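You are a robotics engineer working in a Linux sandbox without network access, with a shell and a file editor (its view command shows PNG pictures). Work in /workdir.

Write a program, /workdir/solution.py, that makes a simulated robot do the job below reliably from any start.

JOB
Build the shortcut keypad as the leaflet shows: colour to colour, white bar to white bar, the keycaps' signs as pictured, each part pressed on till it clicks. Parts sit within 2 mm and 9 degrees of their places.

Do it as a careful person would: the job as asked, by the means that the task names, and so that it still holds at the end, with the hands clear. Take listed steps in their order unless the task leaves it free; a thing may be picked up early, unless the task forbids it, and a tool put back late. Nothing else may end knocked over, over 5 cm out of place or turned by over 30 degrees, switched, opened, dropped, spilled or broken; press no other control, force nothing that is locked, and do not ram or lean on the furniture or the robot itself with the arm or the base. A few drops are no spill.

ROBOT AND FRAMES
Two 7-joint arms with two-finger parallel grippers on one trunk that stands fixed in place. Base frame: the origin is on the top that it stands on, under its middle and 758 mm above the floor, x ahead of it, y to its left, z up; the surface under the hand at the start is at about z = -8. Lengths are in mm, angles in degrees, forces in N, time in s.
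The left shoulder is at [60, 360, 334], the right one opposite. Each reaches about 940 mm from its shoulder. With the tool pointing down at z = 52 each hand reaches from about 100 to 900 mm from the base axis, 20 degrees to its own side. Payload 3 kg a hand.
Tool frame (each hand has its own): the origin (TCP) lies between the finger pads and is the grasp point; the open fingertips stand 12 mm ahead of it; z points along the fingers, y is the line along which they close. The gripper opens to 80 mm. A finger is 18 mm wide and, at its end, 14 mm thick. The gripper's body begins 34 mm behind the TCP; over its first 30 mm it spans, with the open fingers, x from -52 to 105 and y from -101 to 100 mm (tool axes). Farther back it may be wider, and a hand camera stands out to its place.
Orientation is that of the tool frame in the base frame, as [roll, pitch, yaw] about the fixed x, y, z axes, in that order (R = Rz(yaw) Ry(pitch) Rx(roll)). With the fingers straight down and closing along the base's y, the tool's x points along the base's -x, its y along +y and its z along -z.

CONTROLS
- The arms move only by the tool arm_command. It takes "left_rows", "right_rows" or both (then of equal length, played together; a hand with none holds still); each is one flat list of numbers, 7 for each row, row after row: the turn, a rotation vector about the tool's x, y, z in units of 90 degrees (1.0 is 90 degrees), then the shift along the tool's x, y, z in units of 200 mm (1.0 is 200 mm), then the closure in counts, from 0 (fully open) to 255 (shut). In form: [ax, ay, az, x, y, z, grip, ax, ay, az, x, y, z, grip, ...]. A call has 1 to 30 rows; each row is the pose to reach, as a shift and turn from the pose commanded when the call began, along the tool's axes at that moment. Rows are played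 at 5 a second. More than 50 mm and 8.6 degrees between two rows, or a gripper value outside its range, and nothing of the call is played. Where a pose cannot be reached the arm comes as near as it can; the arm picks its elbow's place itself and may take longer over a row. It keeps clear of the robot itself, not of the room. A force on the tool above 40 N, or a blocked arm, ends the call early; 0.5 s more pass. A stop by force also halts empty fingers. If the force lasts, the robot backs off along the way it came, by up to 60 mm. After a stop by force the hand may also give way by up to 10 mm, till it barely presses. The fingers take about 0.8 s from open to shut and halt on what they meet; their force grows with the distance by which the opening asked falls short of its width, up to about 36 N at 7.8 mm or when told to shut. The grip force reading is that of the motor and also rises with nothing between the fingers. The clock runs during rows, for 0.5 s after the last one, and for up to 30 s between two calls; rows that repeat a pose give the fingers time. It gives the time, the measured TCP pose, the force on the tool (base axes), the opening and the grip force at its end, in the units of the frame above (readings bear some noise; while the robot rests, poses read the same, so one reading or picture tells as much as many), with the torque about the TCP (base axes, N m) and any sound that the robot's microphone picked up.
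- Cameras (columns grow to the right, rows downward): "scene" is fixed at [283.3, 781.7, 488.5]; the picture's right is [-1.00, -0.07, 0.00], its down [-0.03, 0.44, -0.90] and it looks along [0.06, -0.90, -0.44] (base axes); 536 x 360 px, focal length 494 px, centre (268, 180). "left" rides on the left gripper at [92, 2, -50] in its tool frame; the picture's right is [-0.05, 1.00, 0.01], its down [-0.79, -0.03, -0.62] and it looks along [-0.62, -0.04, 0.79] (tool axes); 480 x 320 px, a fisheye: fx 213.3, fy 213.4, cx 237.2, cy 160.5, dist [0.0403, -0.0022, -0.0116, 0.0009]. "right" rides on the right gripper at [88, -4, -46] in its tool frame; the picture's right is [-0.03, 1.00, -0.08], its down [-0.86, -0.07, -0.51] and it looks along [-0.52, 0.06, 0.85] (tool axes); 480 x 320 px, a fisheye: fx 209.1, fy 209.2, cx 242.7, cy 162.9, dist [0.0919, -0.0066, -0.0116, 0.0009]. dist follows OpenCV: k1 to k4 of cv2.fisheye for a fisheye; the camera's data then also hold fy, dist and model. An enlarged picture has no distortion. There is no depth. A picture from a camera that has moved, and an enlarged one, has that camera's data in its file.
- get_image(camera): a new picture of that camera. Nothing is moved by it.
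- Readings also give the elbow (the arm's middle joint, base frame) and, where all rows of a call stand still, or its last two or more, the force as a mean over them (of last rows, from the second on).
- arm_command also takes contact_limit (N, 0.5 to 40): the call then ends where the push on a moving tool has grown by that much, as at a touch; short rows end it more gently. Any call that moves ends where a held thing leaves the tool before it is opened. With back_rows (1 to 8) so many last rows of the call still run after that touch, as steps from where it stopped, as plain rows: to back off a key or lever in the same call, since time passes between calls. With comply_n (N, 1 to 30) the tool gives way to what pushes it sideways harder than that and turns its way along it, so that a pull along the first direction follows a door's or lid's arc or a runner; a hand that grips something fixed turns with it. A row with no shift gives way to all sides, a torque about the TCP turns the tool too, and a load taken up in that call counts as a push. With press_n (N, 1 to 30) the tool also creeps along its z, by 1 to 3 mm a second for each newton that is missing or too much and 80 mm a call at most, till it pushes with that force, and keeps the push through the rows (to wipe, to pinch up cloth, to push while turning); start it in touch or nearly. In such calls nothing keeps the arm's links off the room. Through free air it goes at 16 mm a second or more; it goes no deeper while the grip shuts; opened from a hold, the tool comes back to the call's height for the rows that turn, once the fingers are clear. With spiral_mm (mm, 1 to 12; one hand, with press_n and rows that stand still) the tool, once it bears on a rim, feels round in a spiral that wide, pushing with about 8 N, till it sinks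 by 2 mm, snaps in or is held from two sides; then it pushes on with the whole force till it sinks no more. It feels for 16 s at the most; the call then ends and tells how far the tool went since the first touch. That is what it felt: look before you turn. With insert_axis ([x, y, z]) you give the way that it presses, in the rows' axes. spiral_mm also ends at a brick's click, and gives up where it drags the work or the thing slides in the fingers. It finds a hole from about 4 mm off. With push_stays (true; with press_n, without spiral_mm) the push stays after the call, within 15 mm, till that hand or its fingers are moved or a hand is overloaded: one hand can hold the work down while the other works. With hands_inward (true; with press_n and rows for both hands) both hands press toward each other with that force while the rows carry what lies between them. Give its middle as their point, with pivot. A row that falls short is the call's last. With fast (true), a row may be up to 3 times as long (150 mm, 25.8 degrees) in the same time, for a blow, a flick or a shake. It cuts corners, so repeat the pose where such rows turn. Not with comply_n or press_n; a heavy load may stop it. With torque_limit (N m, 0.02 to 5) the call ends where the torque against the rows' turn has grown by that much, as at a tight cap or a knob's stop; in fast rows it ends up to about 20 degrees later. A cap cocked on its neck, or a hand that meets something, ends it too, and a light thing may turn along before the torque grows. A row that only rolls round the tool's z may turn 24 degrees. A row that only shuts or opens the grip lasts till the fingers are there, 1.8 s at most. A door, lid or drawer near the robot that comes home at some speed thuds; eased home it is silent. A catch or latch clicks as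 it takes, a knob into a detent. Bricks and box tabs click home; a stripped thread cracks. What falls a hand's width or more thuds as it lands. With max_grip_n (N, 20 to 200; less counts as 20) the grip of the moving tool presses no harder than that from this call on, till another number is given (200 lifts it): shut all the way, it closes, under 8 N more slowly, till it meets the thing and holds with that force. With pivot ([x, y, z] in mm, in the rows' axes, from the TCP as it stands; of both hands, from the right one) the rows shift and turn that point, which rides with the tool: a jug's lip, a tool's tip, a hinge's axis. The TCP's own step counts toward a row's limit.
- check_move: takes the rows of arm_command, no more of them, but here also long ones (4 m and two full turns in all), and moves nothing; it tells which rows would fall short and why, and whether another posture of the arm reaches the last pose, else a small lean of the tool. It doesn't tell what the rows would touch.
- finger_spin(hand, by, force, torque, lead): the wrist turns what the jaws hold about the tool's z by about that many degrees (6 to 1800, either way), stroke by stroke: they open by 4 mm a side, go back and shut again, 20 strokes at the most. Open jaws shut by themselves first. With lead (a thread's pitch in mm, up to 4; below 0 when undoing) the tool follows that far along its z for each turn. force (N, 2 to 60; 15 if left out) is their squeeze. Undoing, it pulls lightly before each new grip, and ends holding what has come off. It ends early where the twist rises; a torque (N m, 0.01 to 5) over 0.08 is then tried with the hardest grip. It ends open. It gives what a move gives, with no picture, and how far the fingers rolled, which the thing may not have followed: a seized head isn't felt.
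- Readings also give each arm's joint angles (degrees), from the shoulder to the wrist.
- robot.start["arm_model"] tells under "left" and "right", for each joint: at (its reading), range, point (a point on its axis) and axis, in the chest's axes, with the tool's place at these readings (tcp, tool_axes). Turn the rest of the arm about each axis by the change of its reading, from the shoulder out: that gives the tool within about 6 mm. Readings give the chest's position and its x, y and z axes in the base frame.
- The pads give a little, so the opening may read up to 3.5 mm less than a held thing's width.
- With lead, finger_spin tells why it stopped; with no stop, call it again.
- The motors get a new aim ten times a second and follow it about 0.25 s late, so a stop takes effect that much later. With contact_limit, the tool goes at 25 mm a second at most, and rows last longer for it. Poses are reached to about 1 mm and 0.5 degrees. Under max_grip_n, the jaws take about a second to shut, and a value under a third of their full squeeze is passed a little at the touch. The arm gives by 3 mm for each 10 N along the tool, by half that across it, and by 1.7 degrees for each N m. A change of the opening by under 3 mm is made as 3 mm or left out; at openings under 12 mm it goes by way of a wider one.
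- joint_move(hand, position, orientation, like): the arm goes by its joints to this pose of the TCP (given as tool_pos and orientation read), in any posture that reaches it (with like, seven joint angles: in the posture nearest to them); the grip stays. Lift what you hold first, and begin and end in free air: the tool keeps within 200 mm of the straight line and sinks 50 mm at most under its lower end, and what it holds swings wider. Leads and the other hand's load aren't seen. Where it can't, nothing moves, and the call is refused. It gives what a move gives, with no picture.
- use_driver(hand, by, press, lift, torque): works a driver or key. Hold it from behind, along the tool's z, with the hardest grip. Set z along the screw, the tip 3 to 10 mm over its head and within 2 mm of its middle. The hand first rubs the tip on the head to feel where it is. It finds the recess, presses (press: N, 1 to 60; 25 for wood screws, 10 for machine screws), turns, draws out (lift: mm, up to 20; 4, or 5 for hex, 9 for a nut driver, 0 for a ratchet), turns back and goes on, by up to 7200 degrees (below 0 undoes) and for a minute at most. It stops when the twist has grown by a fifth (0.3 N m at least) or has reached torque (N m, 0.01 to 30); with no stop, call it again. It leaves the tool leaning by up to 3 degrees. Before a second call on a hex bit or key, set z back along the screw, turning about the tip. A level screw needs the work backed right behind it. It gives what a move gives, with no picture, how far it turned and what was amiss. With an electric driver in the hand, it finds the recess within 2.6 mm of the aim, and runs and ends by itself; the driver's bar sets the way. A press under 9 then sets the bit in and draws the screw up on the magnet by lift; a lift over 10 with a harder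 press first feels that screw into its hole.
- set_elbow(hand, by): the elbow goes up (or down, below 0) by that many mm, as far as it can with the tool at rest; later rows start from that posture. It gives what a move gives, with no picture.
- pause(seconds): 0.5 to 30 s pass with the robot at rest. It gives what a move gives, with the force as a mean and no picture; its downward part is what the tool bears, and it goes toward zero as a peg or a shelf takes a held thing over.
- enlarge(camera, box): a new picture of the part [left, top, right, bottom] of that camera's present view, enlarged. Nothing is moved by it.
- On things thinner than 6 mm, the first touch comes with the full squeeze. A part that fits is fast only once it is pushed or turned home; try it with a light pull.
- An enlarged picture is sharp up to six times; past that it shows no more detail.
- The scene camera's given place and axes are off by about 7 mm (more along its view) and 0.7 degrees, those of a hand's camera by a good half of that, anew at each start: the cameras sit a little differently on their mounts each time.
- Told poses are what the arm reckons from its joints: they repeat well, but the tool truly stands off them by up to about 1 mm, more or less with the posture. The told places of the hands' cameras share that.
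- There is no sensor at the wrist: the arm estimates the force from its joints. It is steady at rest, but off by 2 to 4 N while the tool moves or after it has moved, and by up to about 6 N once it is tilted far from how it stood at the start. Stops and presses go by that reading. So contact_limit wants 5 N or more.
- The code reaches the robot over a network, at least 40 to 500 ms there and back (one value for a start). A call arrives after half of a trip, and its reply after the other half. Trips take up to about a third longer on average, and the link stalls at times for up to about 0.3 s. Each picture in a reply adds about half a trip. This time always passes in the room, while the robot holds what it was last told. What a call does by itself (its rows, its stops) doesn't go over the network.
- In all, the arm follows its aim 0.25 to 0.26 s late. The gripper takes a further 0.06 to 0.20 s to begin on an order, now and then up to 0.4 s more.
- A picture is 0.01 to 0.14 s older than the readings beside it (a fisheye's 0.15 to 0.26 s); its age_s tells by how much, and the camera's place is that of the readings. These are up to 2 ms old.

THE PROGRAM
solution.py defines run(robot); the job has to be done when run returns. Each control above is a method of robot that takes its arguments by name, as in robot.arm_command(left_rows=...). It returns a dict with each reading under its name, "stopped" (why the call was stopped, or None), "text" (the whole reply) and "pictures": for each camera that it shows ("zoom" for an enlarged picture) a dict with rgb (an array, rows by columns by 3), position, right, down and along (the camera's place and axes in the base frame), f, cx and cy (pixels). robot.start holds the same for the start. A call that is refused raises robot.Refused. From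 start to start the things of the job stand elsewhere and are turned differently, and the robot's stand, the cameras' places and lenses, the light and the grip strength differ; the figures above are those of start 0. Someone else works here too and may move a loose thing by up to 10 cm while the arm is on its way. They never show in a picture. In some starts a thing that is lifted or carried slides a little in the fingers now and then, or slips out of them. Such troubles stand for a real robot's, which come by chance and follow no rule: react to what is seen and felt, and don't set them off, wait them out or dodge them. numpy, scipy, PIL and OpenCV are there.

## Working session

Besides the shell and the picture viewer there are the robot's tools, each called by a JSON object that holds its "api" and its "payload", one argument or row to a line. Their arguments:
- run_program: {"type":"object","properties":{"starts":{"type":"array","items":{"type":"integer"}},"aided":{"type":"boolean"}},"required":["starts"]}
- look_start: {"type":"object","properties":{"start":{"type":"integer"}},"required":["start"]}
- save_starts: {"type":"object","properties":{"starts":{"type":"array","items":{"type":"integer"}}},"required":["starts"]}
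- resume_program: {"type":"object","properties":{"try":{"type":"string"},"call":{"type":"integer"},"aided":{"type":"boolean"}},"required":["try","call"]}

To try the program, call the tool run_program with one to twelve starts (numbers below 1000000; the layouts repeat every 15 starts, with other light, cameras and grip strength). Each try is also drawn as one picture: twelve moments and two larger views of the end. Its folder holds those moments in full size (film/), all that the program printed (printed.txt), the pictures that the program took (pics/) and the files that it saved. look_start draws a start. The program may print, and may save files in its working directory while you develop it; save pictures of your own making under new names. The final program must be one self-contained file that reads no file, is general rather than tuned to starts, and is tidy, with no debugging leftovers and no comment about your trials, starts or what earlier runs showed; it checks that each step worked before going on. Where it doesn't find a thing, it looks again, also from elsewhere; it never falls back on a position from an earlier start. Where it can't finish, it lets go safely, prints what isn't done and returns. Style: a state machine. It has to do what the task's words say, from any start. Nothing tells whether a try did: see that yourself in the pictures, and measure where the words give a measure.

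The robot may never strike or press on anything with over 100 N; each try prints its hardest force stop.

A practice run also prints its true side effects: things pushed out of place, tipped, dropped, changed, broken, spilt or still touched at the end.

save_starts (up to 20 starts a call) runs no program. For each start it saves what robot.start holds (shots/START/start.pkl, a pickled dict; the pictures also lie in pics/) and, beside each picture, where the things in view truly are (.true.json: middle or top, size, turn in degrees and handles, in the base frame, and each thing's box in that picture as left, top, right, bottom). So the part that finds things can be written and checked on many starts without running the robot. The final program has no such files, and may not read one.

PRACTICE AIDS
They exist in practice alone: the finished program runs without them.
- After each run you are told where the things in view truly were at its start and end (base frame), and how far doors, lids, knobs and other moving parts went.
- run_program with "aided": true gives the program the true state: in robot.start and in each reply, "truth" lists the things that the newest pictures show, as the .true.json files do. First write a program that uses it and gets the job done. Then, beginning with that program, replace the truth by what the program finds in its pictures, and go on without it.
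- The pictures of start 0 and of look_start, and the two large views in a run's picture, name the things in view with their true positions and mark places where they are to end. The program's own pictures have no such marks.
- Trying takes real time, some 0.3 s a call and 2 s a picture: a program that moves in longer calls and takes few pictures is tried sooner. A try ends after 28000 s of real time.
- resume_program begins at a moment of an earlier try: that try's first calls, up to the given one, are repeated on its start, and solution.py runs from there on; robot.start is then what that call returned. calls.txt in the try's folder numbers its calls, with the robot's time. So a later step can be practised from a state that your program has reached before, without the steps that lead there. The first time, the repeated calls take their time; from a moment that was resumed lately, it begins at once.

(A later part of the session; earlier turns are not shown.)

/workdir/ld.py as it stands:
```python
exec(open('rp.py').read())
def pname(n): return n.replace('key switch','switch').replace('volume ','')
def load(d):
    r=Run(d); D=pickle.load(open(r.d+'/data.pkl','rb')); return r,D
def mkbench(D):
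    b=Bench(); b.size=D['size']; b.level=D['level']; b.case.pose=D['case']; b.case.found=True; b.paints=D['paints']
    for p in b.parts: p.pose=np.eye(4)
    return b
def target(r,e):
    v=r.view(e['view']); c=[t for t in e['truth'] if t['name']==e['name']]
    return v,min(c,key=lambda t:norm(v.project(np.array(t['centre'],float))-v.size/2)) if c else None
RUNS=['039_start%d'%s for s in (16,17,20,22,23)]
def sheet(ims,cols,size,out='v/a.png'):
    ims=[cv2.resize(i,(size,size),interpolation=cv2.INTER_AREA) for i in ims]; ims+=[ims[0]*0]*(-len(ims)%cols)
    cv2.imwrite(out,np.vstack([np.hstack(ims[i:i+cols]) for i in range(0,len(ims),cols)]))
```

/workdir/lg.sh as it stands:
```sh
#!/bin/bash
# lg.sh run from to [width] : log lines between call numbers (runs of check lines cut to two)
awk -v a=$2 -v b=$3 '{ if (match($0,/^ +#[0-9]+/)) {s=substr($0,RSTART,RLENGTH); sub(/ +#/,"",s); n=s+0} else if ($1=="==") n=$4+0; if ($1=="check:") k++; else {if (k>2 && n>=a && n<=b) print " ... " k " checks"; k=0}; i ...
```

View /workdir/runs/047_start118/film.png

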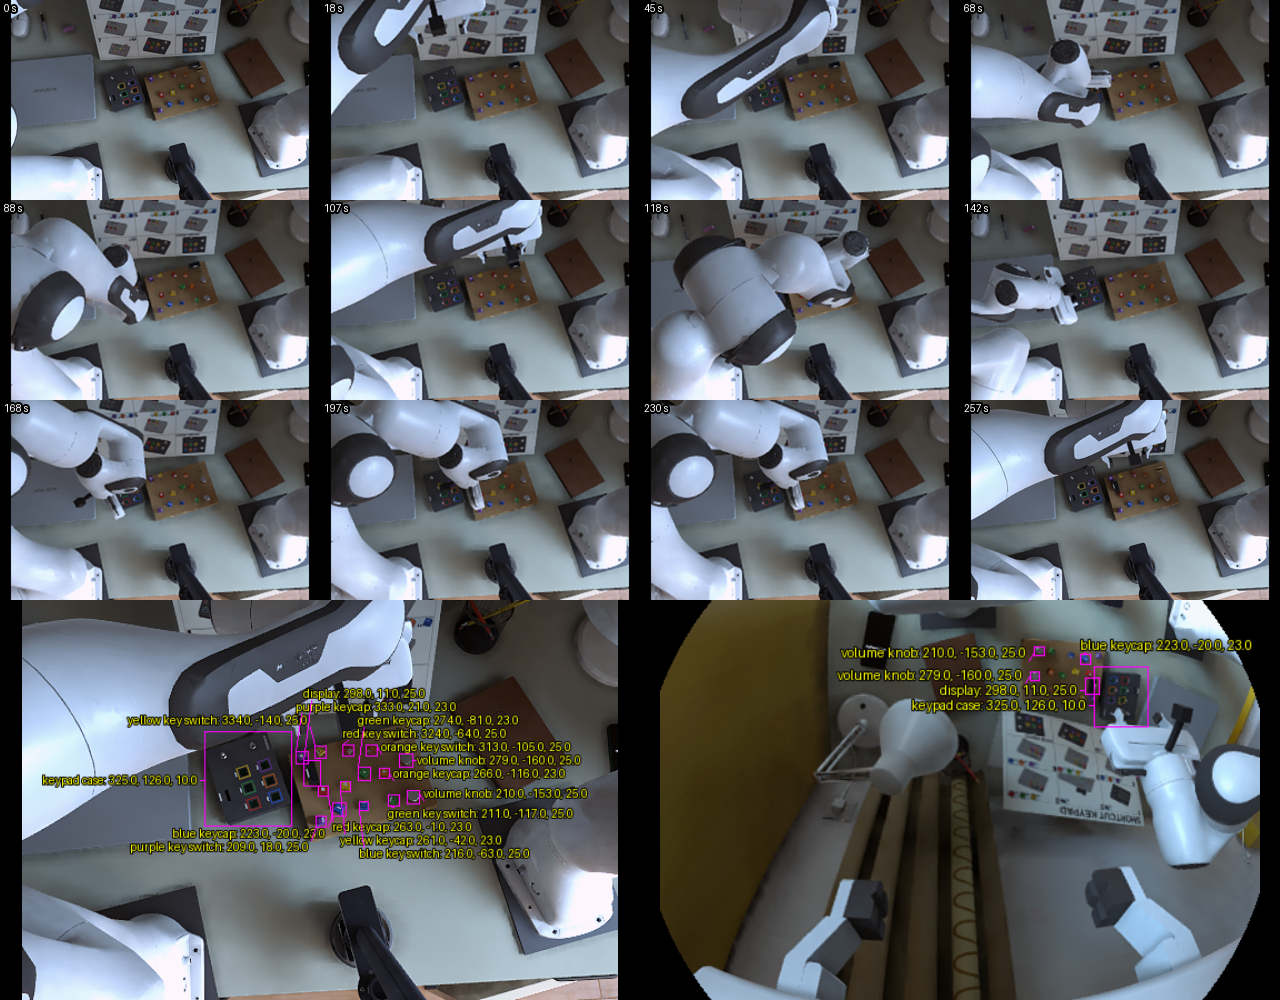

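```bash
cd /workdir && cat t35.py && python t35.py 047_start118 3 420 29 30 31 32 34 35 39 41 42 && ./lg.sh 047_start118 0 90 200 | grep -v "find_loose" | head -90
```

```text
exec(open('ld.py').read())
r=Run(sys.argv[1]); ims=[]
for i in map(int,sys.argv[4:]):
    f=glob.glob(r.d+f'/o{abs(i):03d}_*.jpg')
    v=r.view(abs(i)); im=cv2.imread(f[-1]) if f and i>0 else cv2.convertScaleAbs(v.rgb[...,::-1].copy(),alpha=min(2.5,110/v.rgb.mean()))
    ims.append(cv2.putText(im,str(i),(5,25),0,.8,(0,255,255),2))
sheet(ims,int(sys.argv[2]),int(sys.argv[3]))
== park call 0 t=0 real=0 left 
 #1 7r [482.9, -282.6, 520.2] Fz -1.0 gap 79.9 
 #2 11r [210.4, -359.8, 699.7] Fz -0.8 gap 79.9 
 #3 7r [573.7, 185.9, 520.5] Fz 0.8 gap 79.9 
 #4 14r [210.2, 359.3, 699.3] Fz -0.3 gap 79.9 
== scout call 4 t=11 real=7 left 
 #5 13r [303.4, 76.7, 448.8] Fz 0.7 gap 79.9 
 find v4 case q=0.90 [305.19 125.53 27.31][-0. -0.2 4.4] d [ 7.23 5.81 -50.54][-0. -0.2 11.4] 
 settle v4 case q=0.90 [305.2 125.54 27.02][ 0.1 -0.6 4.4] d [ 0.01 0. -0.29][ 0.1 -0.4 0. ] 
== map_room call 9 t=15 real=25 left 
 #12 6r [338.0, 70.5, 380.0] Fz 1.2 gap 79.9 
 #13 joint_move [ 42 -22 1 133 9 78 40] [26.9, 387.1, 658.0] 
 #17 6r [387.4, -0.8, 379.3] Fz 0.2 gap 79.9 
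 #21 6r [337.4, -69.7, 380.0] Fz 0.6 gap 79.9 
 #25 6r [297.4, 10.0, 378.6] Fz 0.7 gap 79.9 
== calibrate call 26 t=33 real=66 left 
 #29 30r [356.3, 102.7, 168.8] Fz 0.2 gap 79.9 
 find v9 case q=0.91 [306.06 126.45 24.54][-0.1 0.1 4.2] d [-15.42 9.16 -14.75][-0.1 0.1 -0.1] 
 settle v9 case q=0.91 [305.89 126.47 24.22][-0.2 0.2 4.3] d [-0.17 0.04 -0.32][-0.1 0.1 0. ] 
 #33 10r [302.3, 126.2, 96.9] Fz 1.4 gap 79.9 
 find v10 case q=0.96 [305.62 127.92 23.55][0.2 0.3 4.1] d [-10.28 -1.67 -15.26][ 0.2 0.2 -0.2] 
 settle v10 case q=0.96 [305.62 127.9 23.55][0.2 0.3 4.1] d [-0. -0.02 -0. ][ 0. 0. -0.] 
 #37 10r [299.6, 118.9, 205.7] Fz 0.0 gap 79.9 
 find v11 case q=0.96 [302.74 125.98 25.46][0.1 0.3 4.3] d [ -5.21 -7.57 -29.88][0.1 0.3 0.2] 
 settle v11 case q=0.95 [302.76 125.96 25.48][0.2 0.5 4.3] d [ 0.03 -0.02 0.02][ 0.1 0.2 -0. ] 
 #41 9r [310.4, 109.2, 104.6] Fz 1.4 gap 79.9 
 find v12 case q=0.89 [304.18 127.83 23.98][-0. 0.3 4.3] d [ 4.2 -4.67 -19.43][-0. 0.3 -0. ] 
 settle v12 case q=0.88 [304.2 127.83 23.99][-0. 0.4 4.2] d [0.01 0. 0.01][-0. 0.1 -0. ] 
 #45 10r [306.8, 125.2, 96.5] Fz 0.7 gap 79.9 
 find v13 case q=0.85 [301.41 129.05 23.47][-0.1 -0. 4.3] d [ 7.5 -1.67 -15.05][-0.1 -0. 0. ] 
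 settle v13 case q=0.85 [301.41 129.06 23.47][-0.1 -0. 4.3] d [ 0. 0. -0.][-0. -0. 0.] 
 #49 9r [270.4, 108.6, 152.2] Fz -0.1 gap 79.9 
 find v14 case q=0.92 [301.27 127.02 23.86][ 0. -0.2 4.2] d [ 13.4 5.17 -20.91][ 0. -0.2 -0.1] 
 settle v14 case q=0.93 [301.29 127.03 23.82][ 0. -0.2 4.2] d [ 0.02 0. -0.04][ 0. -0. -0.] 
 CAL 6 [-1.76 -3.59 6.55][ 0.1 0.3 -0.2] 1.0152727638035672 13.971935157787145
== touch call 50 t=71 real=97 left 
 #51 2r [270.3, 108.6, 152.1] Fz 0.0 gap 0.0 
 #53 19r [319.8, 109.8, 35.5] Fz 1.0 gap 0.0 
 #54 7r [319.5, 109.9, 33.6] Fz 1.7 gap 0.0 
 #55 7r [319.4, 109.9, 31.2] Fz 1.0 gap 0.0 
 #56 7r [319.4, 109.7, 29.3] Fz 1.4 gap 0.0 
 #57 7r [319.5, 110.0, 27.2] Fz 0.9 gap 0.0 
 #58 7r [319.4, 109.7, 25.7] Fz 2.2 gap 0.0 
 #59 7r [319.4, 109.7, 25.7] Fz 8.3 gap 0.0 
 TOUCH 0.03 14.0
 #60 4r [319.5, 110.3, 56.7] Fz 0.7 gap 0.0 
== survey call 60 t=94 real=112 left 
 #63 15r [279.5, -61.1, 312.2] Fz 0.0 gap 79.9 
 find v15 board q=0.76 [265.02 -74.58 17.84][ 0. 0. 91.4] d [-3.68 7.09 0.18][0. 0. 0.1] 
 PART display True [ 338.95 -146.4 17.66][ 0. 0. 91.8]
 PART yellow switch True [332.78 -14.26 17.66][ 0. 0. 24.3]
 PART green switch True [ 210.37 -117.29 17.66][ -0. -0. -123.2]
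 PART red switch True [323.3 -64.29 17.66][ 0. 0. 120.1]
 PART purple switch True [207.22 17.91 17.66][ 0. 0. 178.2]
 PART orange switch True [ 312.05 -105.4 17.66][ 0. 0. 43.7]
 PART blue switch True [215.04 -63.28 17.66][ -0. -0. -107.1]
 PART yellow keycap True [259.45 -42.07 17.67][ 0. 0. -13.1]
 PART green keycap True [273.33 -80.87 17.67][ 0. 0. 42.2]
 PART red keycap True [261.32 -0.96 17.67][ 0. 0. -16.7]
 PART purple keycap True [329.42 20.58 17.67][ 0. 0. 20.8]
 PART orange keycap True [ 265.28 -115.98 17.67][ 0. 0. -21.2]
 PART blue keycap True [221.18 -19.81 17.67][ 0. 0. 47.4]
 PART knob True [ 277.76 -160.69 17.66][0. 0. 0.]
 PART knob True [ 208.56 -153.44 17.66][0. 0. 0.]
== approach call 75 t=98 real=142 left display
 PLAN cost 2.8 left yaw 0 rest None grasp -0/-12 twist 108 radius 577 hand 22 fingers [50.07 7.24]
 #78 10r [386.5, -144.4, 111.4] Fz 1.1 gap 50.0 [ 70 26 -11 120 -12 28 71]
 #81 6r [338.7, -147.2, 50.8] Fz 0.9 gap 50.0 [ 74 32 -12 123 -13 21 78]
== grip call 82 t=118 real=150 left display
 #84 3r [339.1, -146.1, 50.7] Fz 1.1 gap 50.0 
 CENTRE 0.6 [ 339.08 -146.37 38.99] calls 1 first [-0.38 -0.83] left [0.02 0.27]
 #85 10r {'contact_limit': 8} [339.1, -146.1, 39.1] Fz 1.9 gap 50.0 
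 #86 2r [339.1, -146.0, 39.1] Fz 2.1 gap 40.3 
 #87 3r [339.0, -145.6, 58.4] Fz 1.1 gap 40.3 
== carry call 87 t=126 real=158 left display
 #89 16r [299.9, 168.9, 60.3] Fz 0.1 gap 40.3 [ -9 14 22 165 -79 -7 6]
 find v29 case q=0.81 [303.63 127.69 13.99][0. 0. 4.7] d [ 0.21 -0.24 -0.02][0. 0. 0.] 
 find_held v30 display q=0.79 [299.56 169.92 39.64][-0.2 0.9 2. ] d [-0.05 2.05 0.73][ 0.1 0.8 -2.5] hue 0.15 tilt 1 under 25.5
```

View /workdir/v/a.png

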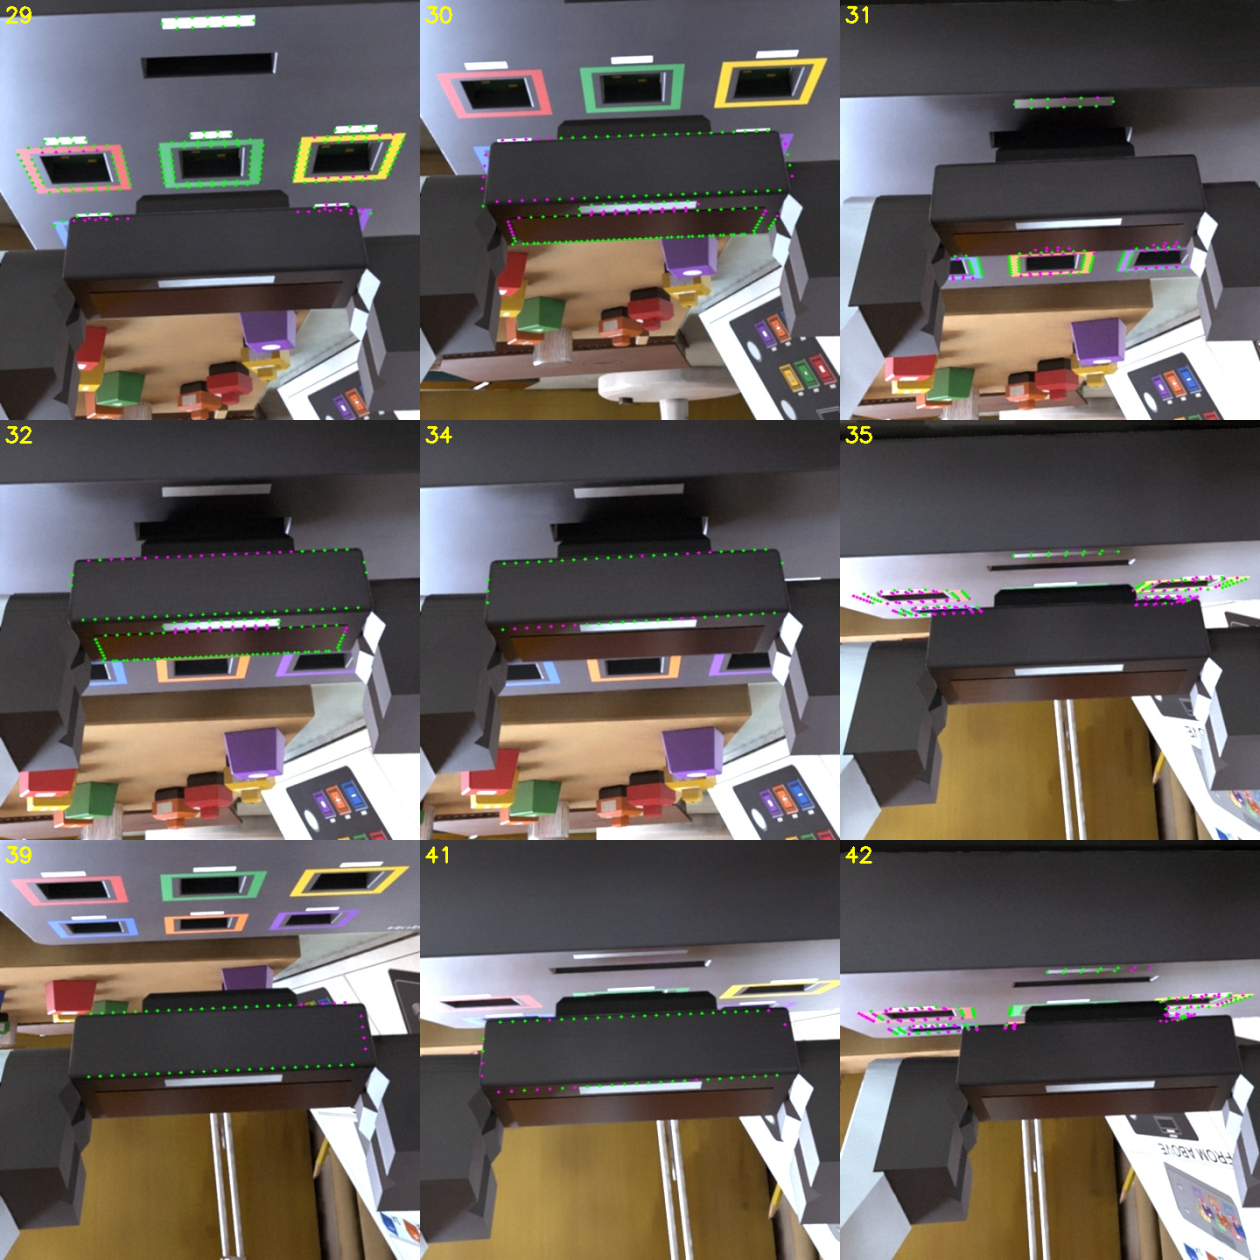

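```bash
cd /workdir && cat src/b_shape.py src/c_kit.py src/d_fit.py
```

```text
# ---------------------------------------------------------------- edge models

PAINT = {"red": (190, 52, 48), "green": (55, 160, 75), "yellow": (210, 170, 42),
         "blue": (45, 90, 200), "orange": (215, 103, 47), "purple": (118, 68, 180),
         "white": (235, 235, 235), "dark": (68, 68, 70), "black": (30, 30, 32)}
CHROMA = unit([[2, -1, -1], [0, 1, -1]]).T.astype(np.float32)


def chroma_of(colour):
    return 0.8 * np.log(np.add(PAINT[colour], 20.0)) @ CHROMA


def contrasts(inside, outside="dark"):
    """Directions, in log colour, of the step into a paint from another: in plain light and under glare."""
    step = np.log(np.add(PAINT[inside], 20.0) / np.add(PAINT[outside], 20.0))
    hue = step - step.mean()
    return unit([step if inside in ("white", "black") else hue, hue if norm(hue) > 0.1 else step])


def oblong(width, depth, z, x=0.0, y=0.0):
    return np.array([[x + a * width / 2, y + b * depth / 2, z]
                     for a, b in ((-1, -1), (1, -1), (1, 1), (-1, 1))])


def disc(radius, z, x=0.0, y=0.0, sides=32):
    a = np.arange(sides) * 2 * np.pi / sides
    return np.c_[x + radius * np.cos(a), y + radius * np.sin(a), np.full(sides, z)]


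def flanks(corners):
    """Points on the walls under a top with these corners."""
    rim = np.vstack(np.linspace(corners, np.roll(corners, 1, 0), 40))
    return np.vstack([rim - (0, 0, depth) for depth in (0, 8, 16)])


def cross(span, stroke, z):
    arm = np.array([[stroke, -stroke, 0], [span, -stroke, 0], [span, stroke, 0]]) / 2
    return np.vstack([apply(upright((0, 0, z), a), arm) for a in (0, 90, 180, 270)])


class Shape:
    """Points along a thing's edges, and the convex solids that can hide edges."""

    def __init__(self, spacing):
        self.spacing = spacing
        self.tints = [None]
        self.solids = []
        self.corners = np.zeros((0, 3))
        self.table = np.zeros((0, 18))

    def edge(self, a, b, inward, faces, tint, rounding=0.0, crease=True):
        if tint not in self.tints:
            self.tints.append(tint)
        a, b = np.asarray(a, float), np.asarray(b, float)
        count = max(1, int(norm(b - a) / self.spacing))
        rest = np.r_[unit(b - a), unit(inward), faces[0], faces[1], self.tints.index(tint), rounding, crease]
        rows = [np.r_[a + (b - a) * (k + 1) / (count + 1), rest] for k in range(count)]
        self.table = np.vstack([self.table, rows])

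    def mark(self, corners, tint=None):
        """A flat marking; its corners run anticlockwise as seen from outside."""
        following = np.roll(corners, -1, axis=0)
        face = unit(np.cross(corners, following).sum(0))
        for a, b in zip(corners, following):
            self.edge(a, b, np.cross(face, b - a), (face, face), tint)

    def solid(self, rings, tint=None, rounding=0.0, creases=False, edges=True):
        """A convex body through level rings of corners, lowest first."""
        corners = np.vstack(rings)
        self.corners = np.vstack([self.corners, corners])
        walls = np.unique(ConvexHull(corners).equations.round(5), axis=0)
        self.solids.append(walls)
        if not edges:
            return
        middle, n = corners.mean(0), len(rings[0])
        faces = [unit(np.cross(np.roll(low, -1, axis=0) - low, high - low)) for low, high in zip(rings, rings[1:])]
        faces = [np.tile([0, 0, -1.0], (n, 1))] + faces + [np.tile([0, 0, 1.0], (n, 1))]
        for k, ring in enumerate(rings):
            for i in range(n):
                a, b = ring[i], ring[(i + 1) % n]
                self.edge(a, b, middle - a, (faces[k][i], faces[k + 1][i]), tint, rounding, creases)
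                if k:
                    self.edge(rings[k - 1][i], a, middle - a, (faces[k][i - 1], faces[k][i]),
                              tint, rounding, creases and n == 4)

    def plug(self, rings):
        """A dark body under a part; it lies in shadow, and so has no edges, unless it is seen from below."""
        self.solid(rings, edges=False)
        for ring in rings:
            self.mark(ring[::-1])


# ---------------------------------------------------------------- the kit
# Sizes are nominal (mm); the kit's true size is measured. The case's frame lies in its printed marks, on the
# green socket, with x toward the knobs. A part's frame lies in its foot and is parallel to it once the part sits.

SOCKETS = {"yellow": (31.0, 0.0), "green": (0.0, 0.0), "red": (-31.0, 0.0),
           "purple": (31.0, -40.68), "orange": (0.0, -40.68), "blue": (-31.0, -40.68)}
SLOT = (0.0, 39.6)
SHAFTS = ((72.66, 25.18), (72.66, -31.01))
FLOORS = (3.6, -0.3, -20.3, 10.1)  # the parts' board, the case's top, the desk, a seated switch's top
TIPPED = 8
LYING_TILTS = {"display": (39, 90, 180), "switch": (77, 90, 136), "keycap": (98.5, 180), "knob": (88,)}
LEANING_TILTS = (20, 42, 64, 115, 160)
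MARKS = oblong(92, 114, 0, 0, 1)
CASE_TOP = oblong(144.9, 119.6, -0.3, 21.4, -4.09)
CASE_WALLS = np.vstack([flanks(CASE_TOP), *(disc(3, 12, *xy, 8) for xy in SHAFTS)])
BOARD_TOP = oblong(230.7, 163.7, 0)
BOARD_WALLS = flanks(BOARD_TOP - (0, 0, 1.5))


def board_shape():
    shape = Shape(5.0)
    shape.solid([BOARD_TOP - (0, 0, 24), BOARD_TOP], edges=False)
    shape.mark(BOARD_TOP)
    return shape


def case_shape():
    shape = Shape(3.1)
    for colour, (x, y) in SOCKETS.items():
        shape.mark(oblong(22.75, 22.75, 0, x, y), (colour, "dark"))
        shape.mark(oblong(17.93, 17.93, 0, x, y), ("dark", colour))
        shape.mark(oblong(8.8, 2.8, 0, x, y + 14.05), ("white", "dark"))
    shape.mark(oblong(15.6, 2.8, 0, 0, 52.79), ("white", "dark"))
    shape.solid([CASE_TOP - (0, 0, 20), CASE_TOP], edges=False)
    for x, y in SHAFTS:
        shape.solid([disc(3.2, z, x, y, 8) for z in (-0.3, 12.56)], edges=False)
    return shape


def switch_shape(colour):
    shape = Shape(1.37)
    shape.solid([oblong(15.19, 15.19, 4.7), oblong(15.19, 15.19, 9.71), oblong(11.95, 11.95, 11.29)], (colour,))
    shape.solid([oblong(5.88, 5.88, 11.29), oblong(5.88, 5.88, 14.26), oblong(4.44, 4.44, 14.94)], creases=True)
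    shape.plug([oblong(11.6, 11.6, 0), oblong(13.59, 13.59, 1.2), oblong(13.59, 13.59, 4.7)])
    shape.mark(oblong(11.95, 11.95, 11.29))
    shape.mark(cross(3.81, 0.91, 15.1), ("black", colour))
    shape.mark(oblong(8.76, 2.4, 11.45, 0, 4.64), ("white", colour))
    shape.mark(apply(frame((0, 7.7, 7.42), (-90, 0, 0)), oblong(8.9, 3.55, 0)), ("white", colour))
    return shape


def cap_shape(colour):
    shape, z = Shape(1.27), 11.11
    shape.solid([oblong(15.36, 15.36, 0.44), oblong(12.47, 12.47, 10.02)], (colour,), 1.0)
    signs = {"red": [oblong(5.89, 5.89, z)], "green": [np.array([[-2.17, -2.99, z], [2.81, 0, z], [-2.17, 2.99, z]])],
             "yellow": [oblong(2.07, 6.34, z, x) for x in (-1.93, 1.93)], "blue": [oblong(7.82, 2.0, z)],
             "orange": [cross(7.85, 2.04, z)], "purple": [disc(3.22, z, sides=20)]}
    for sign in signs[colour]:
        shape.mark(sign, ("white", colour))
    shape.mark(oblong(6.2, 6.2, 0.2)[::-1])
    return shape


def knob_shape():
    shape = Shape(1.5)
    shape.solid([disc(10.2, 0), disc(10.2, 14.71), disc(9.37, 15.52)], creases=True)
    shape.mark(disc(3.05, 0, sides=16)[::-1], ("black", "dark"))
    return shape


def display_shape():
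    shape = Shape(1.63)
    shape.solid([oblong(39.47, 18.33, z) for z in (6.77, 13.93)], None, 0.5, True)
    shape.plug([oblong(21.0, 3.6, 0), oblong(23.0, 5.6, 1.2), oblong(23.0, 5.6, 6.3)])
    shape.mark(oblong(15.52, 2.77, 14.8, 0, 6.98), ("white", "dark"))
    shape.mark(oblong(34.92, 12.21, 14.8, 0, -1.73))
    return shape


def finger_shape(gap):
    shape = Shape(1.0)
    for side in (-1, 1):
        pad = [oblong(20, 15, z, 0, side * (gap / 2 + 7)) for z in (12.5, -6)]
        shape.solid(pad, edges=False)
        shape.solid([pad[1], oblong(26, 24, -36, 0, side * (gap / 2 + 30))], edges=False)
    return shape


class Thing:
    """Something with an edge model; pose is where it was last seen, found whether that still holds."""

    def __init__(self, name, shape):
        self.name, self.shape = name, shape
        self.extent = np.ptp(shape.corners, axis=0)
        self.middle = shape.corners.min(0) + self.extent / 2
        self.pose = None
        self.found = self.round = False


class Part(Thing):
    """seat: its foot's place in the case's frame; period: the turn after which it looks the same;
    hold: the fingertips' height over its foot; tip: how far past its middle a leaning pad's lower corner lies;
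    travel: how far it goes in from the first possible touch; entry: how far, once it is surely past the rim."""

    def __init__(self, kind, colour, shape, seat, period, hold, tip, travel):
        super().__init__(f"{colour} {kind}" if colour else kind, shape)
        self.kind, self.colour = kind, colour
        self.seat, self.period, self.hold, self.tip = np.array(seat), period, hold, tip
        self.travel, self.entry = travel, 0.88 * travel - 0.8
        self.round = period < 90
        self.seated = False
        girth = norm(shape.corners[:, :2], axis=1)
        self.waist = shape.corners[girth > girth.max() - 0.1].mean(0)
        self.expected = None
        self.lying, self.leaning = self.attitudes(LYING_TILTS[kind]), self.attitudes(LEANING_TILTS)

    def attitudes(self, tilts):
        """The ways in which the part can be turned at these tilts."""
        return [upright((0, 0, 0), yaw) @ spun(frame(turn=(tilt, 0, 0)), roll) for tilt in tilts
                for roll in range(0, self.period if tilt < 180 else 1, 90) for yaw in range(0, 360, 12)]

    @property
    def tipped(self):
        return tilt_of(self.pose) > TIPPED


def leaflet_steps():
    """The parts in the leaflet's order: display, switches and keycaps row by row, knobs."""
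    periods = {"green": 360, "yellow": 180, "blue": 180}
    return ([Part("display", None, display_shape(), (*SLOT, -6.1), 360, 7.6, 7.5, 5.8)]
            + [Part("switch", c, switch_shape(c), (*xy, -4.9), 360, 6.4, 5, 4.6) for c, xy in SOCKETS.items()]
            + [Part("keycap", c, cap_shape(c), (*xy, 6.8), periods.get(c, 90), 1.2, 0.8, 3.5) for c, xy in SOCKETS.items()]
            + [Part("knob", None, knob_shape(), (*xy, 2.45), 30, 7.0, 8.8, 10.3) for xy in SHAFTS])

# ---------------------------------------------------------------- pictures and model fitting

GLARE = 200  # next to anything this bright, an edge counts whatever its colours


def camera_pose(picture):
    left, _, right = np.linalg.svd(np.array([picture["right"], picture["down"], picture["along"]], float).T)
    pose = frame(picture["position"])
    pose[:3, :3] = left @ right
    return pose


class Mount:
    """Where a hand's camera sits on the tool: as told, and as calibrated."""

    def __init__(self, told):
        self.told = told
        self.true = told.copy()
        self.calibrated = False


class View:
    """An enlarged, and so undistorted, picture of a hand's camera."""

    def __init__(self, picture, mount, gap):
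        self.rgb = np.ascontiguousarray(picture["rgb"], np.uint8)
        self.f = picture["f"]
        self.centre = np.array([picture["cx"], picture["cy"]]) - 0.5
        self.size = np.array(self.rgb.shape[1::-1])
        self.mount, self.gap = mount, gap
        self.tool = camera_pose(picture) @ inv(mount.told)
        self.log = np.log(self.rgb.astype(np.float32) + np.float32(6 + 0.15 * self.rgb.mean()))

    @property
    def camera(self):
        return self.tool @ self.mount.true

    def pixels(self, local):
        return local[..., :2] / np.maximum(local[..., 2:], 1.0) * self.f + self.centre

    def project(self, points):
        return self.pixels(apply(inv(self.camera), points))

    def on_level(self, pixels, z):
        """Where the rays through these pixels meet the height z."""
        flat = (np.asarray(pixels, float) - self.centre) / self.f
        camera = self.camera
        rays = np.concatenate([flat, np.ones_like(flat[..., :1])], -1) @ camera[:3, :3].T
        return camera[:3, 3] + rays * (z - camera[2, 3]) / np.minimum(rays[..., 2:], -1e-3)

    def sample(self, image, pixels):
        columns, rows = np.clip(np.rint(pixels), 0, self.size - 1).astype(int).T
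        return image[rows, columns]

    def shows(self, pixels, margin=3):
        return ((pixels > margin) & (pixels < self.size - 1 - margin)).all(-1)


def hidden(points, eye, solids):
    """Which points lie behind one of the convex solids, seen from the eye."""
    behind = np.zeros(len(points), bool)
    for walls in solids:
        start = points @ walls[:, :3].T + walls[:, 3] + 0.1
        rise = walls[:, :3] @ eye + walls[:, 3] + 0.1 - start
        meets = -start / np.where(abs(rise) < 1e-9, 1e-9, rise)
        behind |= np.where(rise < 0, meets, 0).max(1, initial=0) < np.where(rise >= 0, meets, 1).min(1, initial=1)
    return behind


class Outline:
    """The edge points of a shape that a view shows; poses are in the camera's frame."""

    def __init__(self, view, shape, pose, blockers=()):
        table, eye = shape.table, inv(pose)[:3, 3]
        sight = unit(eye - table[:, :3])
        first, second = (table[:, 9:12] * sight).sum(1) > 0.03, (table[:, 12:15] * sight).sum(1) > 0.03
        keep = (first != second) | (first & (table[:, 17] > 0))
        keep[keep] = ~hidden(table[keep, :3], eye, shape.solids)
        facing = keep.sum()
        for other, other_pose in blockers:
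            back = inv(other_pose)
            keep[keep] = ~hidden(apply(back @ pose, table[keep, :3]), back[:3, 3], other.solids)
        keep[keep] = view.shows(view.pixels(apply(pose, table[keep, :3])))
        table, sight, outer = table[keep], sight[keep], (first != second)[keep]
        across = unit(np.cross(table[:, 3:6], sight))
        across *= np.sign((across * table[:, 6:9]).sum(1))[:, None]
        bulge = np.where(outer[:, None], -across, unit(table[:, 9:12] + table[:, 12:15]))
        self.view = view
        self.in_sight = keep.sum() / max(facing, 1)
        self.points = table[:, :3] + bulge * table[:, 16:17]
        self.tint = table[:, 15].astype(int)
        self.tints = shape.tints
        self.pixels = self.at(pose)
        along = unit(view.pixels(apply(pose, self.points + 0.1 * table[:, 3:6])) - self.pixels)
        normals = along[:, ::-1] * (1, -1)
        inward = view.pixels(apply(pose, self.points + 0.1 * across)) - self.pixels
        self.normals = normals * np.sign((normals * inward).sum(1))[:, None]
        depth = apply(pose, self.points)[:, 2].mean() if len(table) else pose[2, 3]
        self.px_per_mm = view.f / max(depth, 20.0)

    def at(self, pose):
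        return self.view.pixels(apply(pose, self.points))

    def snap(self, reach):
        """Looks across each edge, up to reach pixels, for the picture's own edge."""
        if not len(self.points):
            self.targets, self.found = self.pixels, np.zeros(0, bool)
            return
        steps = np.arange(-np.ceil(reach) - 4, np.ceil(reach) + 4.1, 0.5)
        along = self.normals[:, ::-1] * (1, -1)
        profile = 0
        for side in np.linspace(-1, 1, 7) * np.clip(0.4 * self.px_per_mm, 1, 4):
            grid = ((self.pixels + side * along)[:, None] + steps[:, None] * self.normals[:, None]).astype(np.float32)
            profile = profile + cv2.remap(self.view.log, grid, None, cv2.INTER_LINEAR, borderMode=cv2.BORDER_REPLICATE)
        slope = gaussian_filter1d(profile, 2.0, axis=1, order=1) * (2 / 7)
        wanted = np.array([contrasts(*t).T if t else np.zeros((3, 2)) for t in self.tints])[self.tint]
        steep = norm(slope, axis=2)
        tinted = (self.tint > 0) & (self.view.sample(self.view.rgb, self.pixels + steps[0] * self.normals).min(1) < GLARE)
        strength = np.sqrt(steep * np.where(tinted[:, None], (slope @ wanted).max(2).clip(0), steep))
        middle, inner = strength[:, 1:-1], steps[1:-1]
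        peaks = (middle >= strength[:, :-2]) & (middle >= strength[:, 2:]) & (abs(inner) <= reach)
        merit = peaks * middle ** 0.7 * np.exp(-0.7 * (inner / reach) ** 2)
        k, rows = merit.argmax(1) + 1, np.arange(len(merit))
        before, top, after = strength[rows, k - 1], strength[rows, k], strength[rows, k + 1]
        offset = steps[k] + 0.25 * np.clip((before - after) / np.minimum(before - 2 * top + after, -1e-9), -1, 1)
        self.targets = self.pixels + offset[:, None] * self.normals
        self.found = peaks[rows, k - 1] & (top > 0.025)

    def errors(self, pose):
        return ((self.at(pose) - self.targets) * self.normals).sum(1)[self.found]

    def agreement(self, pose):
        """The share of the edge points that lie on an edge of the picture; small marks weigh more."""
        close = abs(self.errors(pose)) < max(0.8, 0.2 * self.px_per_mm)
        weights = np.maximum(np.bincount(self.tint), 10.0)[self.tint] ** -0.7
        return weights[self.found][close].sum() / max(weights.sum(), 2)

    def chroma(self, colour):
        """The colour that the picture has just inside the edges of this paint."""
        painted = np.array([tint is not None and tint[0] == colour for tint in self.tints])[self.tint]
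        inside = (self.pixels + 1.2 * self.px_per_mm * self.normals)[painted]
        return np.median(self.view.sample(self.view.log, inside) @ CHROMA, axis=0) if len(inside) else np.zeros(2)


def refine(terms, poses_of, start, spread, reaches=(1.0, 0.6, 0.4, 0.4), centre=None):
    """Moves the parameters till the shapes' edges lie on the pictures' edges.

    terms: (view, shape, blockers); poses_of(parameters) gives each term's pose in its camera's frame;
    spread: how far each parameter is expected to lie from centre (zero if left out).
    Gives the parameters and each term's agreement.
    """
    x, spread = np.array(start, float), np.asarray(spread, float)
    centre = np.zeros(len(x)) if centre is None else centre
    for reach in reaches:
        outlines = [Outline(view, shape, pose, blockers) for (view, shape, blockers), pose in zip(terms, poses_of(x))]
        noise, tolerance = [], []
        for outline in outlines:
            pixels = max(reach * outline.px_per_mm, 1.5 + reach)
            outline.snap(pixels)
            noise += [max(0.7, 0.12 * outline.px_per_mm)] * outline.found.sum()
            tolerance += [pixels / 4] * outline.found.sum()

        def errors(at):
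            return np.concatenate([outline.errors(pose) for outline, pose in zip(outlines, poses_of(at))])

        now = errors(x)
        slopes = np.array([(errors(x + 1e-3 * step) - now) / 1e-3 for step in np.eye(len(x))]).T
        change = np.zeros(len(x))
        for _ in range(6):
            weight = 1 / (1 + ((now + slopes @ change) / tolerance) ** 2) ** 2 / np.square(noise)
            change = -np.linalg.solve(slopes.T * weight @ slopes + np.diag(spread ** -2),
                                      slopes.T @ (weight * now) + (x - centre) / spread ** 2)
        x += change
    return x, [outline.agreement(pose) for outline, pose in zip(outlines, poses_of(x))]


def edge_maps(image, tints):
    """For each tint and each of 16 directions, how much of an edge each pixel has (0 to 1)."""
    image = cv2.GaussianBlur(image, (0, 0), 0.7)
    gx, gy = cv2.Sobel(image, cv2.CV_32F, 1, 0, scale=0.125), cv2.Sobel(image, cv2.CV_32F, 0, 1, scale=0.125)
    maps = np.zeros((len(tints), 16) + image.shape[:2], np.float32)
    for i, tint in enumerate(tints):
        wanted = contrasts(*tint)[0].astype(np.float32) if tint else None
        dx, dy = (gx @ wanted, gy @ wanted) if tint else (gx, gy)
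        slopes = [dx * float(np.cos(k * np.pi / 8)) + dy * float(np.sin(k * np.pi / 8)) for k in range(8)]
        slopes = slopes + [-s for s in slopes] if tint else [norm(s, axis=2) for s in slopes] * 2
        for k in range(16):
            excess = np.maximum(slopes[k] - abs(slopes[(k + 4) % 16]), 0)
            maps[i, k] = excess / (excess + 0.08)
    return maps


def search(view, shape, guesses, reach, grain, blockers=()):
    """Slides each guessed pose (camera frame) over the picture, up to reach mm in steps of grain mm.

    Gives (score, index of the guess, shift in pixels), best first.
    """
    outlines = [Outline(view, shape, guess, blockers) for guess in guesses]
    seen = [outline for outline in outlines if len(outline.points) >= 8]
    if not seen:
        return []
    shrink = max(1.0, grain * seen[0].px_per_mm)
    half = int(np.ceil(reach * seen[0].px_per_mm / shrink))
    every = np.vstack([outline.pixels for outline in seen])
    corner = every.min(0) - (half + 2) * shrink
    extent = np.ceil((every.max(0) - corner) / shrink).astype(int) + half + 3
    warp = np.array([[shrink, 0, corner[0]], [0, shrink, corner[1]]])
    image = cv2.warpAffine(cv2.GaussianBlur(view.log, (0, 0), 0.4 * shrink), warp, (int(extent[0]), int(extent[1])),
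                           flags=cv2.INTER_LINEAR | cv2.WARP_INVERSE_MAP, borderMode=cv2.BORDER_REPLICATE)
    windows = sliding_window_view(edge_maps(image, shape.tints), (2 * half + 1,) * 2, axis=(2, 3))
    results = []
    for index, outline in enumerate(outlines):
        if len(outline.points) < 8:
            continue
        some = np.unique(np.linspace(0, len(outline.points) - 1, 160).astype(int))
        cell = np.rint((outline.pixels[some] - corner) / shrink).astype(int) - half
        way = np.rint(bearing(outline.normals[some].T) / 22.5).astype(int) % 16
        votes = windows[outline.tint[some], way, cell[:, 1], cell[:, 0]].mean(0)
        row, column = np.unravel_index(votes.argmax(), votes.shape)
        results.append((float(votes[row, column]), index, (np.array([column, row]) - half) * shrink))
    return sorted(results, key=lambda result: -result[0])
```

```bash
cd /workdir && cat ld.py && cat t36.py && sed -n 1,200p dev.py
```

```text
exec(open('rp.py').read())
def pname(n): return n.replace('key switch','switch').replace('volume ','')
def load(d):
    r=Run(d); D=pickle.load(open(r.d+'/data.pkl','rb')); return r,D
def mkbench(D):
    b=Bench(); b.size=D['size']; b.level=D['level']; b.case.pose=D['case']; b.case.found=True; b.paints=D['paints']
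    for p in b.parts: p.pose=np.eye(4)
    return b
def target(r,e):
    v=r.view(e['view']); c=[t for t in e['truth'] if t['name']==e['name']]
    return v,min(c,key=lambda t:norm(v.project(np.array(t['centre'],float))-v.size/2)) if c else None
RUNS=['039_start%d'%s for s in (16,17,20,22,23)]
def sheet(ims,cols,size,out='v/a.png'):
    ims=[cv2.resize(i,(size,size),interpolation=cv2.INTER_AREA) for i in ims]; ims+=[ims[0]*0]*(-len(ims)%cols)
    cv2.imwrite(out,np.vstack([np.hstack(ims[i:i+cols]) for i in range(0,len(ims),cols)]))
exec(open('ld.py').read())
from multiprocessing import Pool
cv2.setNumThreads(1)
r=Run(sys.argv[1]); lo,hi=int(sys.argv[2]),int(sys.argv[3])
def work(e):
    b,t=r.bench(e); v=r.view(e['view']); B=[x for x in r.log if x['name']=='board']
    if B: b.board.pose=B[0]['pose']
    t0=time.time(); p,q=b.find_loose(v,t,e['guess'],t.extent[0]/2+2 if e['state']=='survey' else 18)
    return f"v{e['view']} {e['name']} was q{e['q']:.2f} t{tilt_of(e['pose']):.0f} u{b.underside(t,e['pose'])-b.level:.1f} | q{q:.2f} f{b.flaws(v,t,p):.2f} t{tilt_of(p):.0f} u{b.underside(t,p)-b.level:.1f} {b.points(p,t.middle)} {time.time()-t0:.1f}s"
print('\n'.join(Pool(2).map(work,[e for e in r.log if lo<=e['view']<=hi and e['index']>=0 and e['state'] in('survey','approach')])))


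# ======== development tail
import time as _time, pickle as _pickle, sys as _sys
np.set_printoptions(precision=2,suppress=True,linewidth=200)
_G=dict(n=0,pic=0,call=0,log=[],state='',clock=0,t0=_time.time(),brief=[])
_LOG=open('log.txt','w')
def _p(*a): _LOG.write(' '.join(str(x) for x in a)+'\n'); _LOG.flush()
_print=print
def print(*a): _p('!!',*a); _print(f"[{_G['call']}]",*a)
def _show(p): return f'{p[:3,3]}{turn_of(p).round(1)}'
def _overlay(view,shape,pose,blockers,tag):
    im=cv2.convertScaleAbs(view.rgb[...,::-1].copy(),alpha=min(2.5,100/view.rgb.mean()))
    o=Outline(view,shape,pose,blockers); o.snap(max(2,.4*o.px_per_mm))
    e=abs(((o.pixels-o.targets)*o.normals).sum(1))
    for u,f,k in zip(o.pixels,o.found,e): cv2.circle(im,(int(u[0]*16),int(u[1]*16)),20 if o.px_per_mm>4 else 10,(0,255,0) if f and k<max(.7,.17*o.px_per_mm) else (255,0,255),-1,cv2.LINE_AA,4)
    cv2.imwrite(f"o{view.id:03d}_{_G['state']}_{tag.replace(' ','_')}.jpg",im)
def _wrap(cls,name):
    def deco(f):
        old=getattr(cls,name)
        def new(self,*a,**k): return f(old,self,*a,**k)
        new.__name__=name; setattr(cls,name,new)
    return deco
@_wrap(View,'__init__')
def _(old,self,picture,*a):
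    old(self,picture,*a); _G['pic']+=1; self.id=_G['pic']
    _G.setdefault('views',{})[self.id]=dict(pic={k:v for k,v in picture.items() if k!='rgb'},gap=self.gap,told=self.mount.told,true=self.mount.true)
def _rec(self,view,thing,guess,r,what):
    _p(f'   {what} v{view.id} {thing.name} q={r[1]:.2f}',_show(r[0]),'d',_show(inv(guess)@r[0]),f'hue {self.flaws(view,thing,r[0]):.2f} tilt {tilt_of(r[0]):.0f} under {self.underside(thing,r[0])-self.level:.1f}' if thing in self.parts else '')
    _G['log'].append(dict(state=_G['state'],view=view.id,name=thing.name,pose=r[0],q=r[1],size=self.size,level=self.level,case=self.case.pose,guess=guess,index=self.parts.index(thing) if thing in self.parts else -1,parts=[(p.pose,p.found,p.seated) for p in self.parts]))
    if _G['state']!='survey': _overlay(view,thing.shape,self.seen(view,r[0]),self.blockers(view,thing),thing.name)
@_wrap(Bench,'find')
def _(old,self,view,thing,guesses,*a,**k):
    _G['in']=_G.get('in',0)+1
    try: r=old(self,view,thing,guesses,*a,**k)
    finally: _G['in']-=1
    if not _G['in']: _rec(self,view,thing,guesses[0],r,'find')
    return r
@_wrap(Bench,'settle')
def _(old,self,view,thing,guess,*a,**k):
    r=old(self,view,thing,guess,*a,**k)
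    if not _G.get('in'): _rec(self,view,thing,guess,r,'settle')
    return r
@_wrap(Bench,'stand_off')
def _(old,self,*a):
    r=old(self,*a); _p('   STAND',a[1].name,r and round(r,2),_show(inv(self.seat(a[1]))@a[2])) if _G['state']!='approach' or r is not None else 0; return r
@_wrap(Arm,'centre')
def _(old,self,goal,tol):
    n=_G['call']; e0=(self.pose-goal)[:2,3]; old(self,goal,tol); _p('   CENTRE',tol,goal[:3,3],'calls',_G['call']-n,'first',e0,'left',(self.pose-goal)[:2,3])
@_wrap(Bench,'correct_height')
def _(old,self,m,e): old(self,m,e); _p('   TOUCH',round(e,2),round(self.level,2))
@_wrap(Bench,'calibrate')
def _(old,self,mount,s):
    old(self,mount,s); _p('   CAL',len(s),_show(inv(mount.told)@mount.true),self.size,self.level)
for _n in('find_held','find_loose'):
    @_wrap(Bench,_n)
    def _(old,self,view,part,x,*a,_n=_n,**k):
        g=view.tool@x if _n=='find_held' else x; _G['in']=_G.get('in',0)+1
        try: r=old(self,view,part,x,*a,**k)
        finally: _G['in']-=1
        _rec(self,view,part,g,r,_n); return r
for _n in 'park choose scout map_room find_case calibrate survey prepare approach grip carry align press check push set_down recover finish touch examine insert change_arm slide_case release'.split():
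    if hasattr(Job,_n):
        @_wrap(Job,_n)
        def _(old,self,_n=_n):
            _G['state']=_n; pl=self.plan
            if _n!='choose': _p(f"== {_n} call {_G['call']} t={_G['clock']:.0f} real={_time.time()-_G['t0']:.0f} {self.arm.side} {pl.part.name if pl else ''}")
            if _n=='approach':
                t=pl.part.pose@pl.grasp
                _p(f'   PLAN cost {pl.cost:.1f} {pl.arm.side} yaw {pl.yaw} rest {None if pl.rest is None else _show(pl.rest)} grasp {wrap(yaw_of(pl.grasp@DOWN),90):.0f}/{np.degrees(np.arcsin(pl.grasp[2,0])):.0f} twist {pl.arm.twist(t):.0f} radius {pl.arm.radius(t[:3,3]):.0f} hand {self.planner.hand_room(t):.0f} fingers',np.array(self.planner.finger_room(pl.part,pl.part.pose,pl.grasp)))
            if _n in('push','set_down','find_case','survey','calibrate','examine'): _G['brief'].append(_n+(':'+pl.part.name if pl and _n in('push','set_down') else ''))
            r=old(self)
            if _n=='map_room': np.save('room.npy',self.bench.room)
            if _n=='survey':
                for p in self.bench.parts: _p('   PART',p.name,p.found,_show(p.pose))
            return r
class _Spy:
    def __init__(s,robot): s._r=robot; s.start=robot.start; s.Refused=robot.Refused
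    def __getattr__(s,n):
        def f(**k):
            _G['call']+=1; r=getattr(s._r,n)(**k); _G['clock']=r.get('clock',_G['clock'])
            if n=='arm_command':
                side='left' if 'left_rows' in k else 'right'; o={a:b for a,b in k.items() if 'rows' not in a and a!='insert_axis'}
                extra=[l[:110] for l in r['text'].split('\n') if not l.startswith(('left','right','chest','clock','stops so','head pan'))]
                _p(f"      #{_G['call']} {len(k[side+'_rows'])//7}r",o or '',r[side+'_tool_pos'],'F',r[side+'_wrist_force'],'gap',r[side+'_finger_gap'],extra or '',np.rint(r[side+'_joint angles']).astype(int) if len(k[side+'_rows'])>34 and _G['state'] in('approach','carry','set_down') else '')
            elif n in('set_elbow','joint_move'): _p(f"      #{_G['call']} {n}",np.rint(r[k['hand']+'_joint angles']).astype(int),r[k['hand']+'_elbow'],r['stopped'] or '')
            elif n=='check_move' and 'short' in r['text']: _p('      check:',r['text'][:200])
            return r
        return f
def run(robot):
    try: Job(_Spy(robot)).run()
    finally:
        _pickle.dump(dict(log=_G['log'],views=_G.get('views')),open('fits.pkl','wb')); _print(_G['brief'],'pics',_G['pic'],'real',round(_time.time()-_G['t0']))
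```

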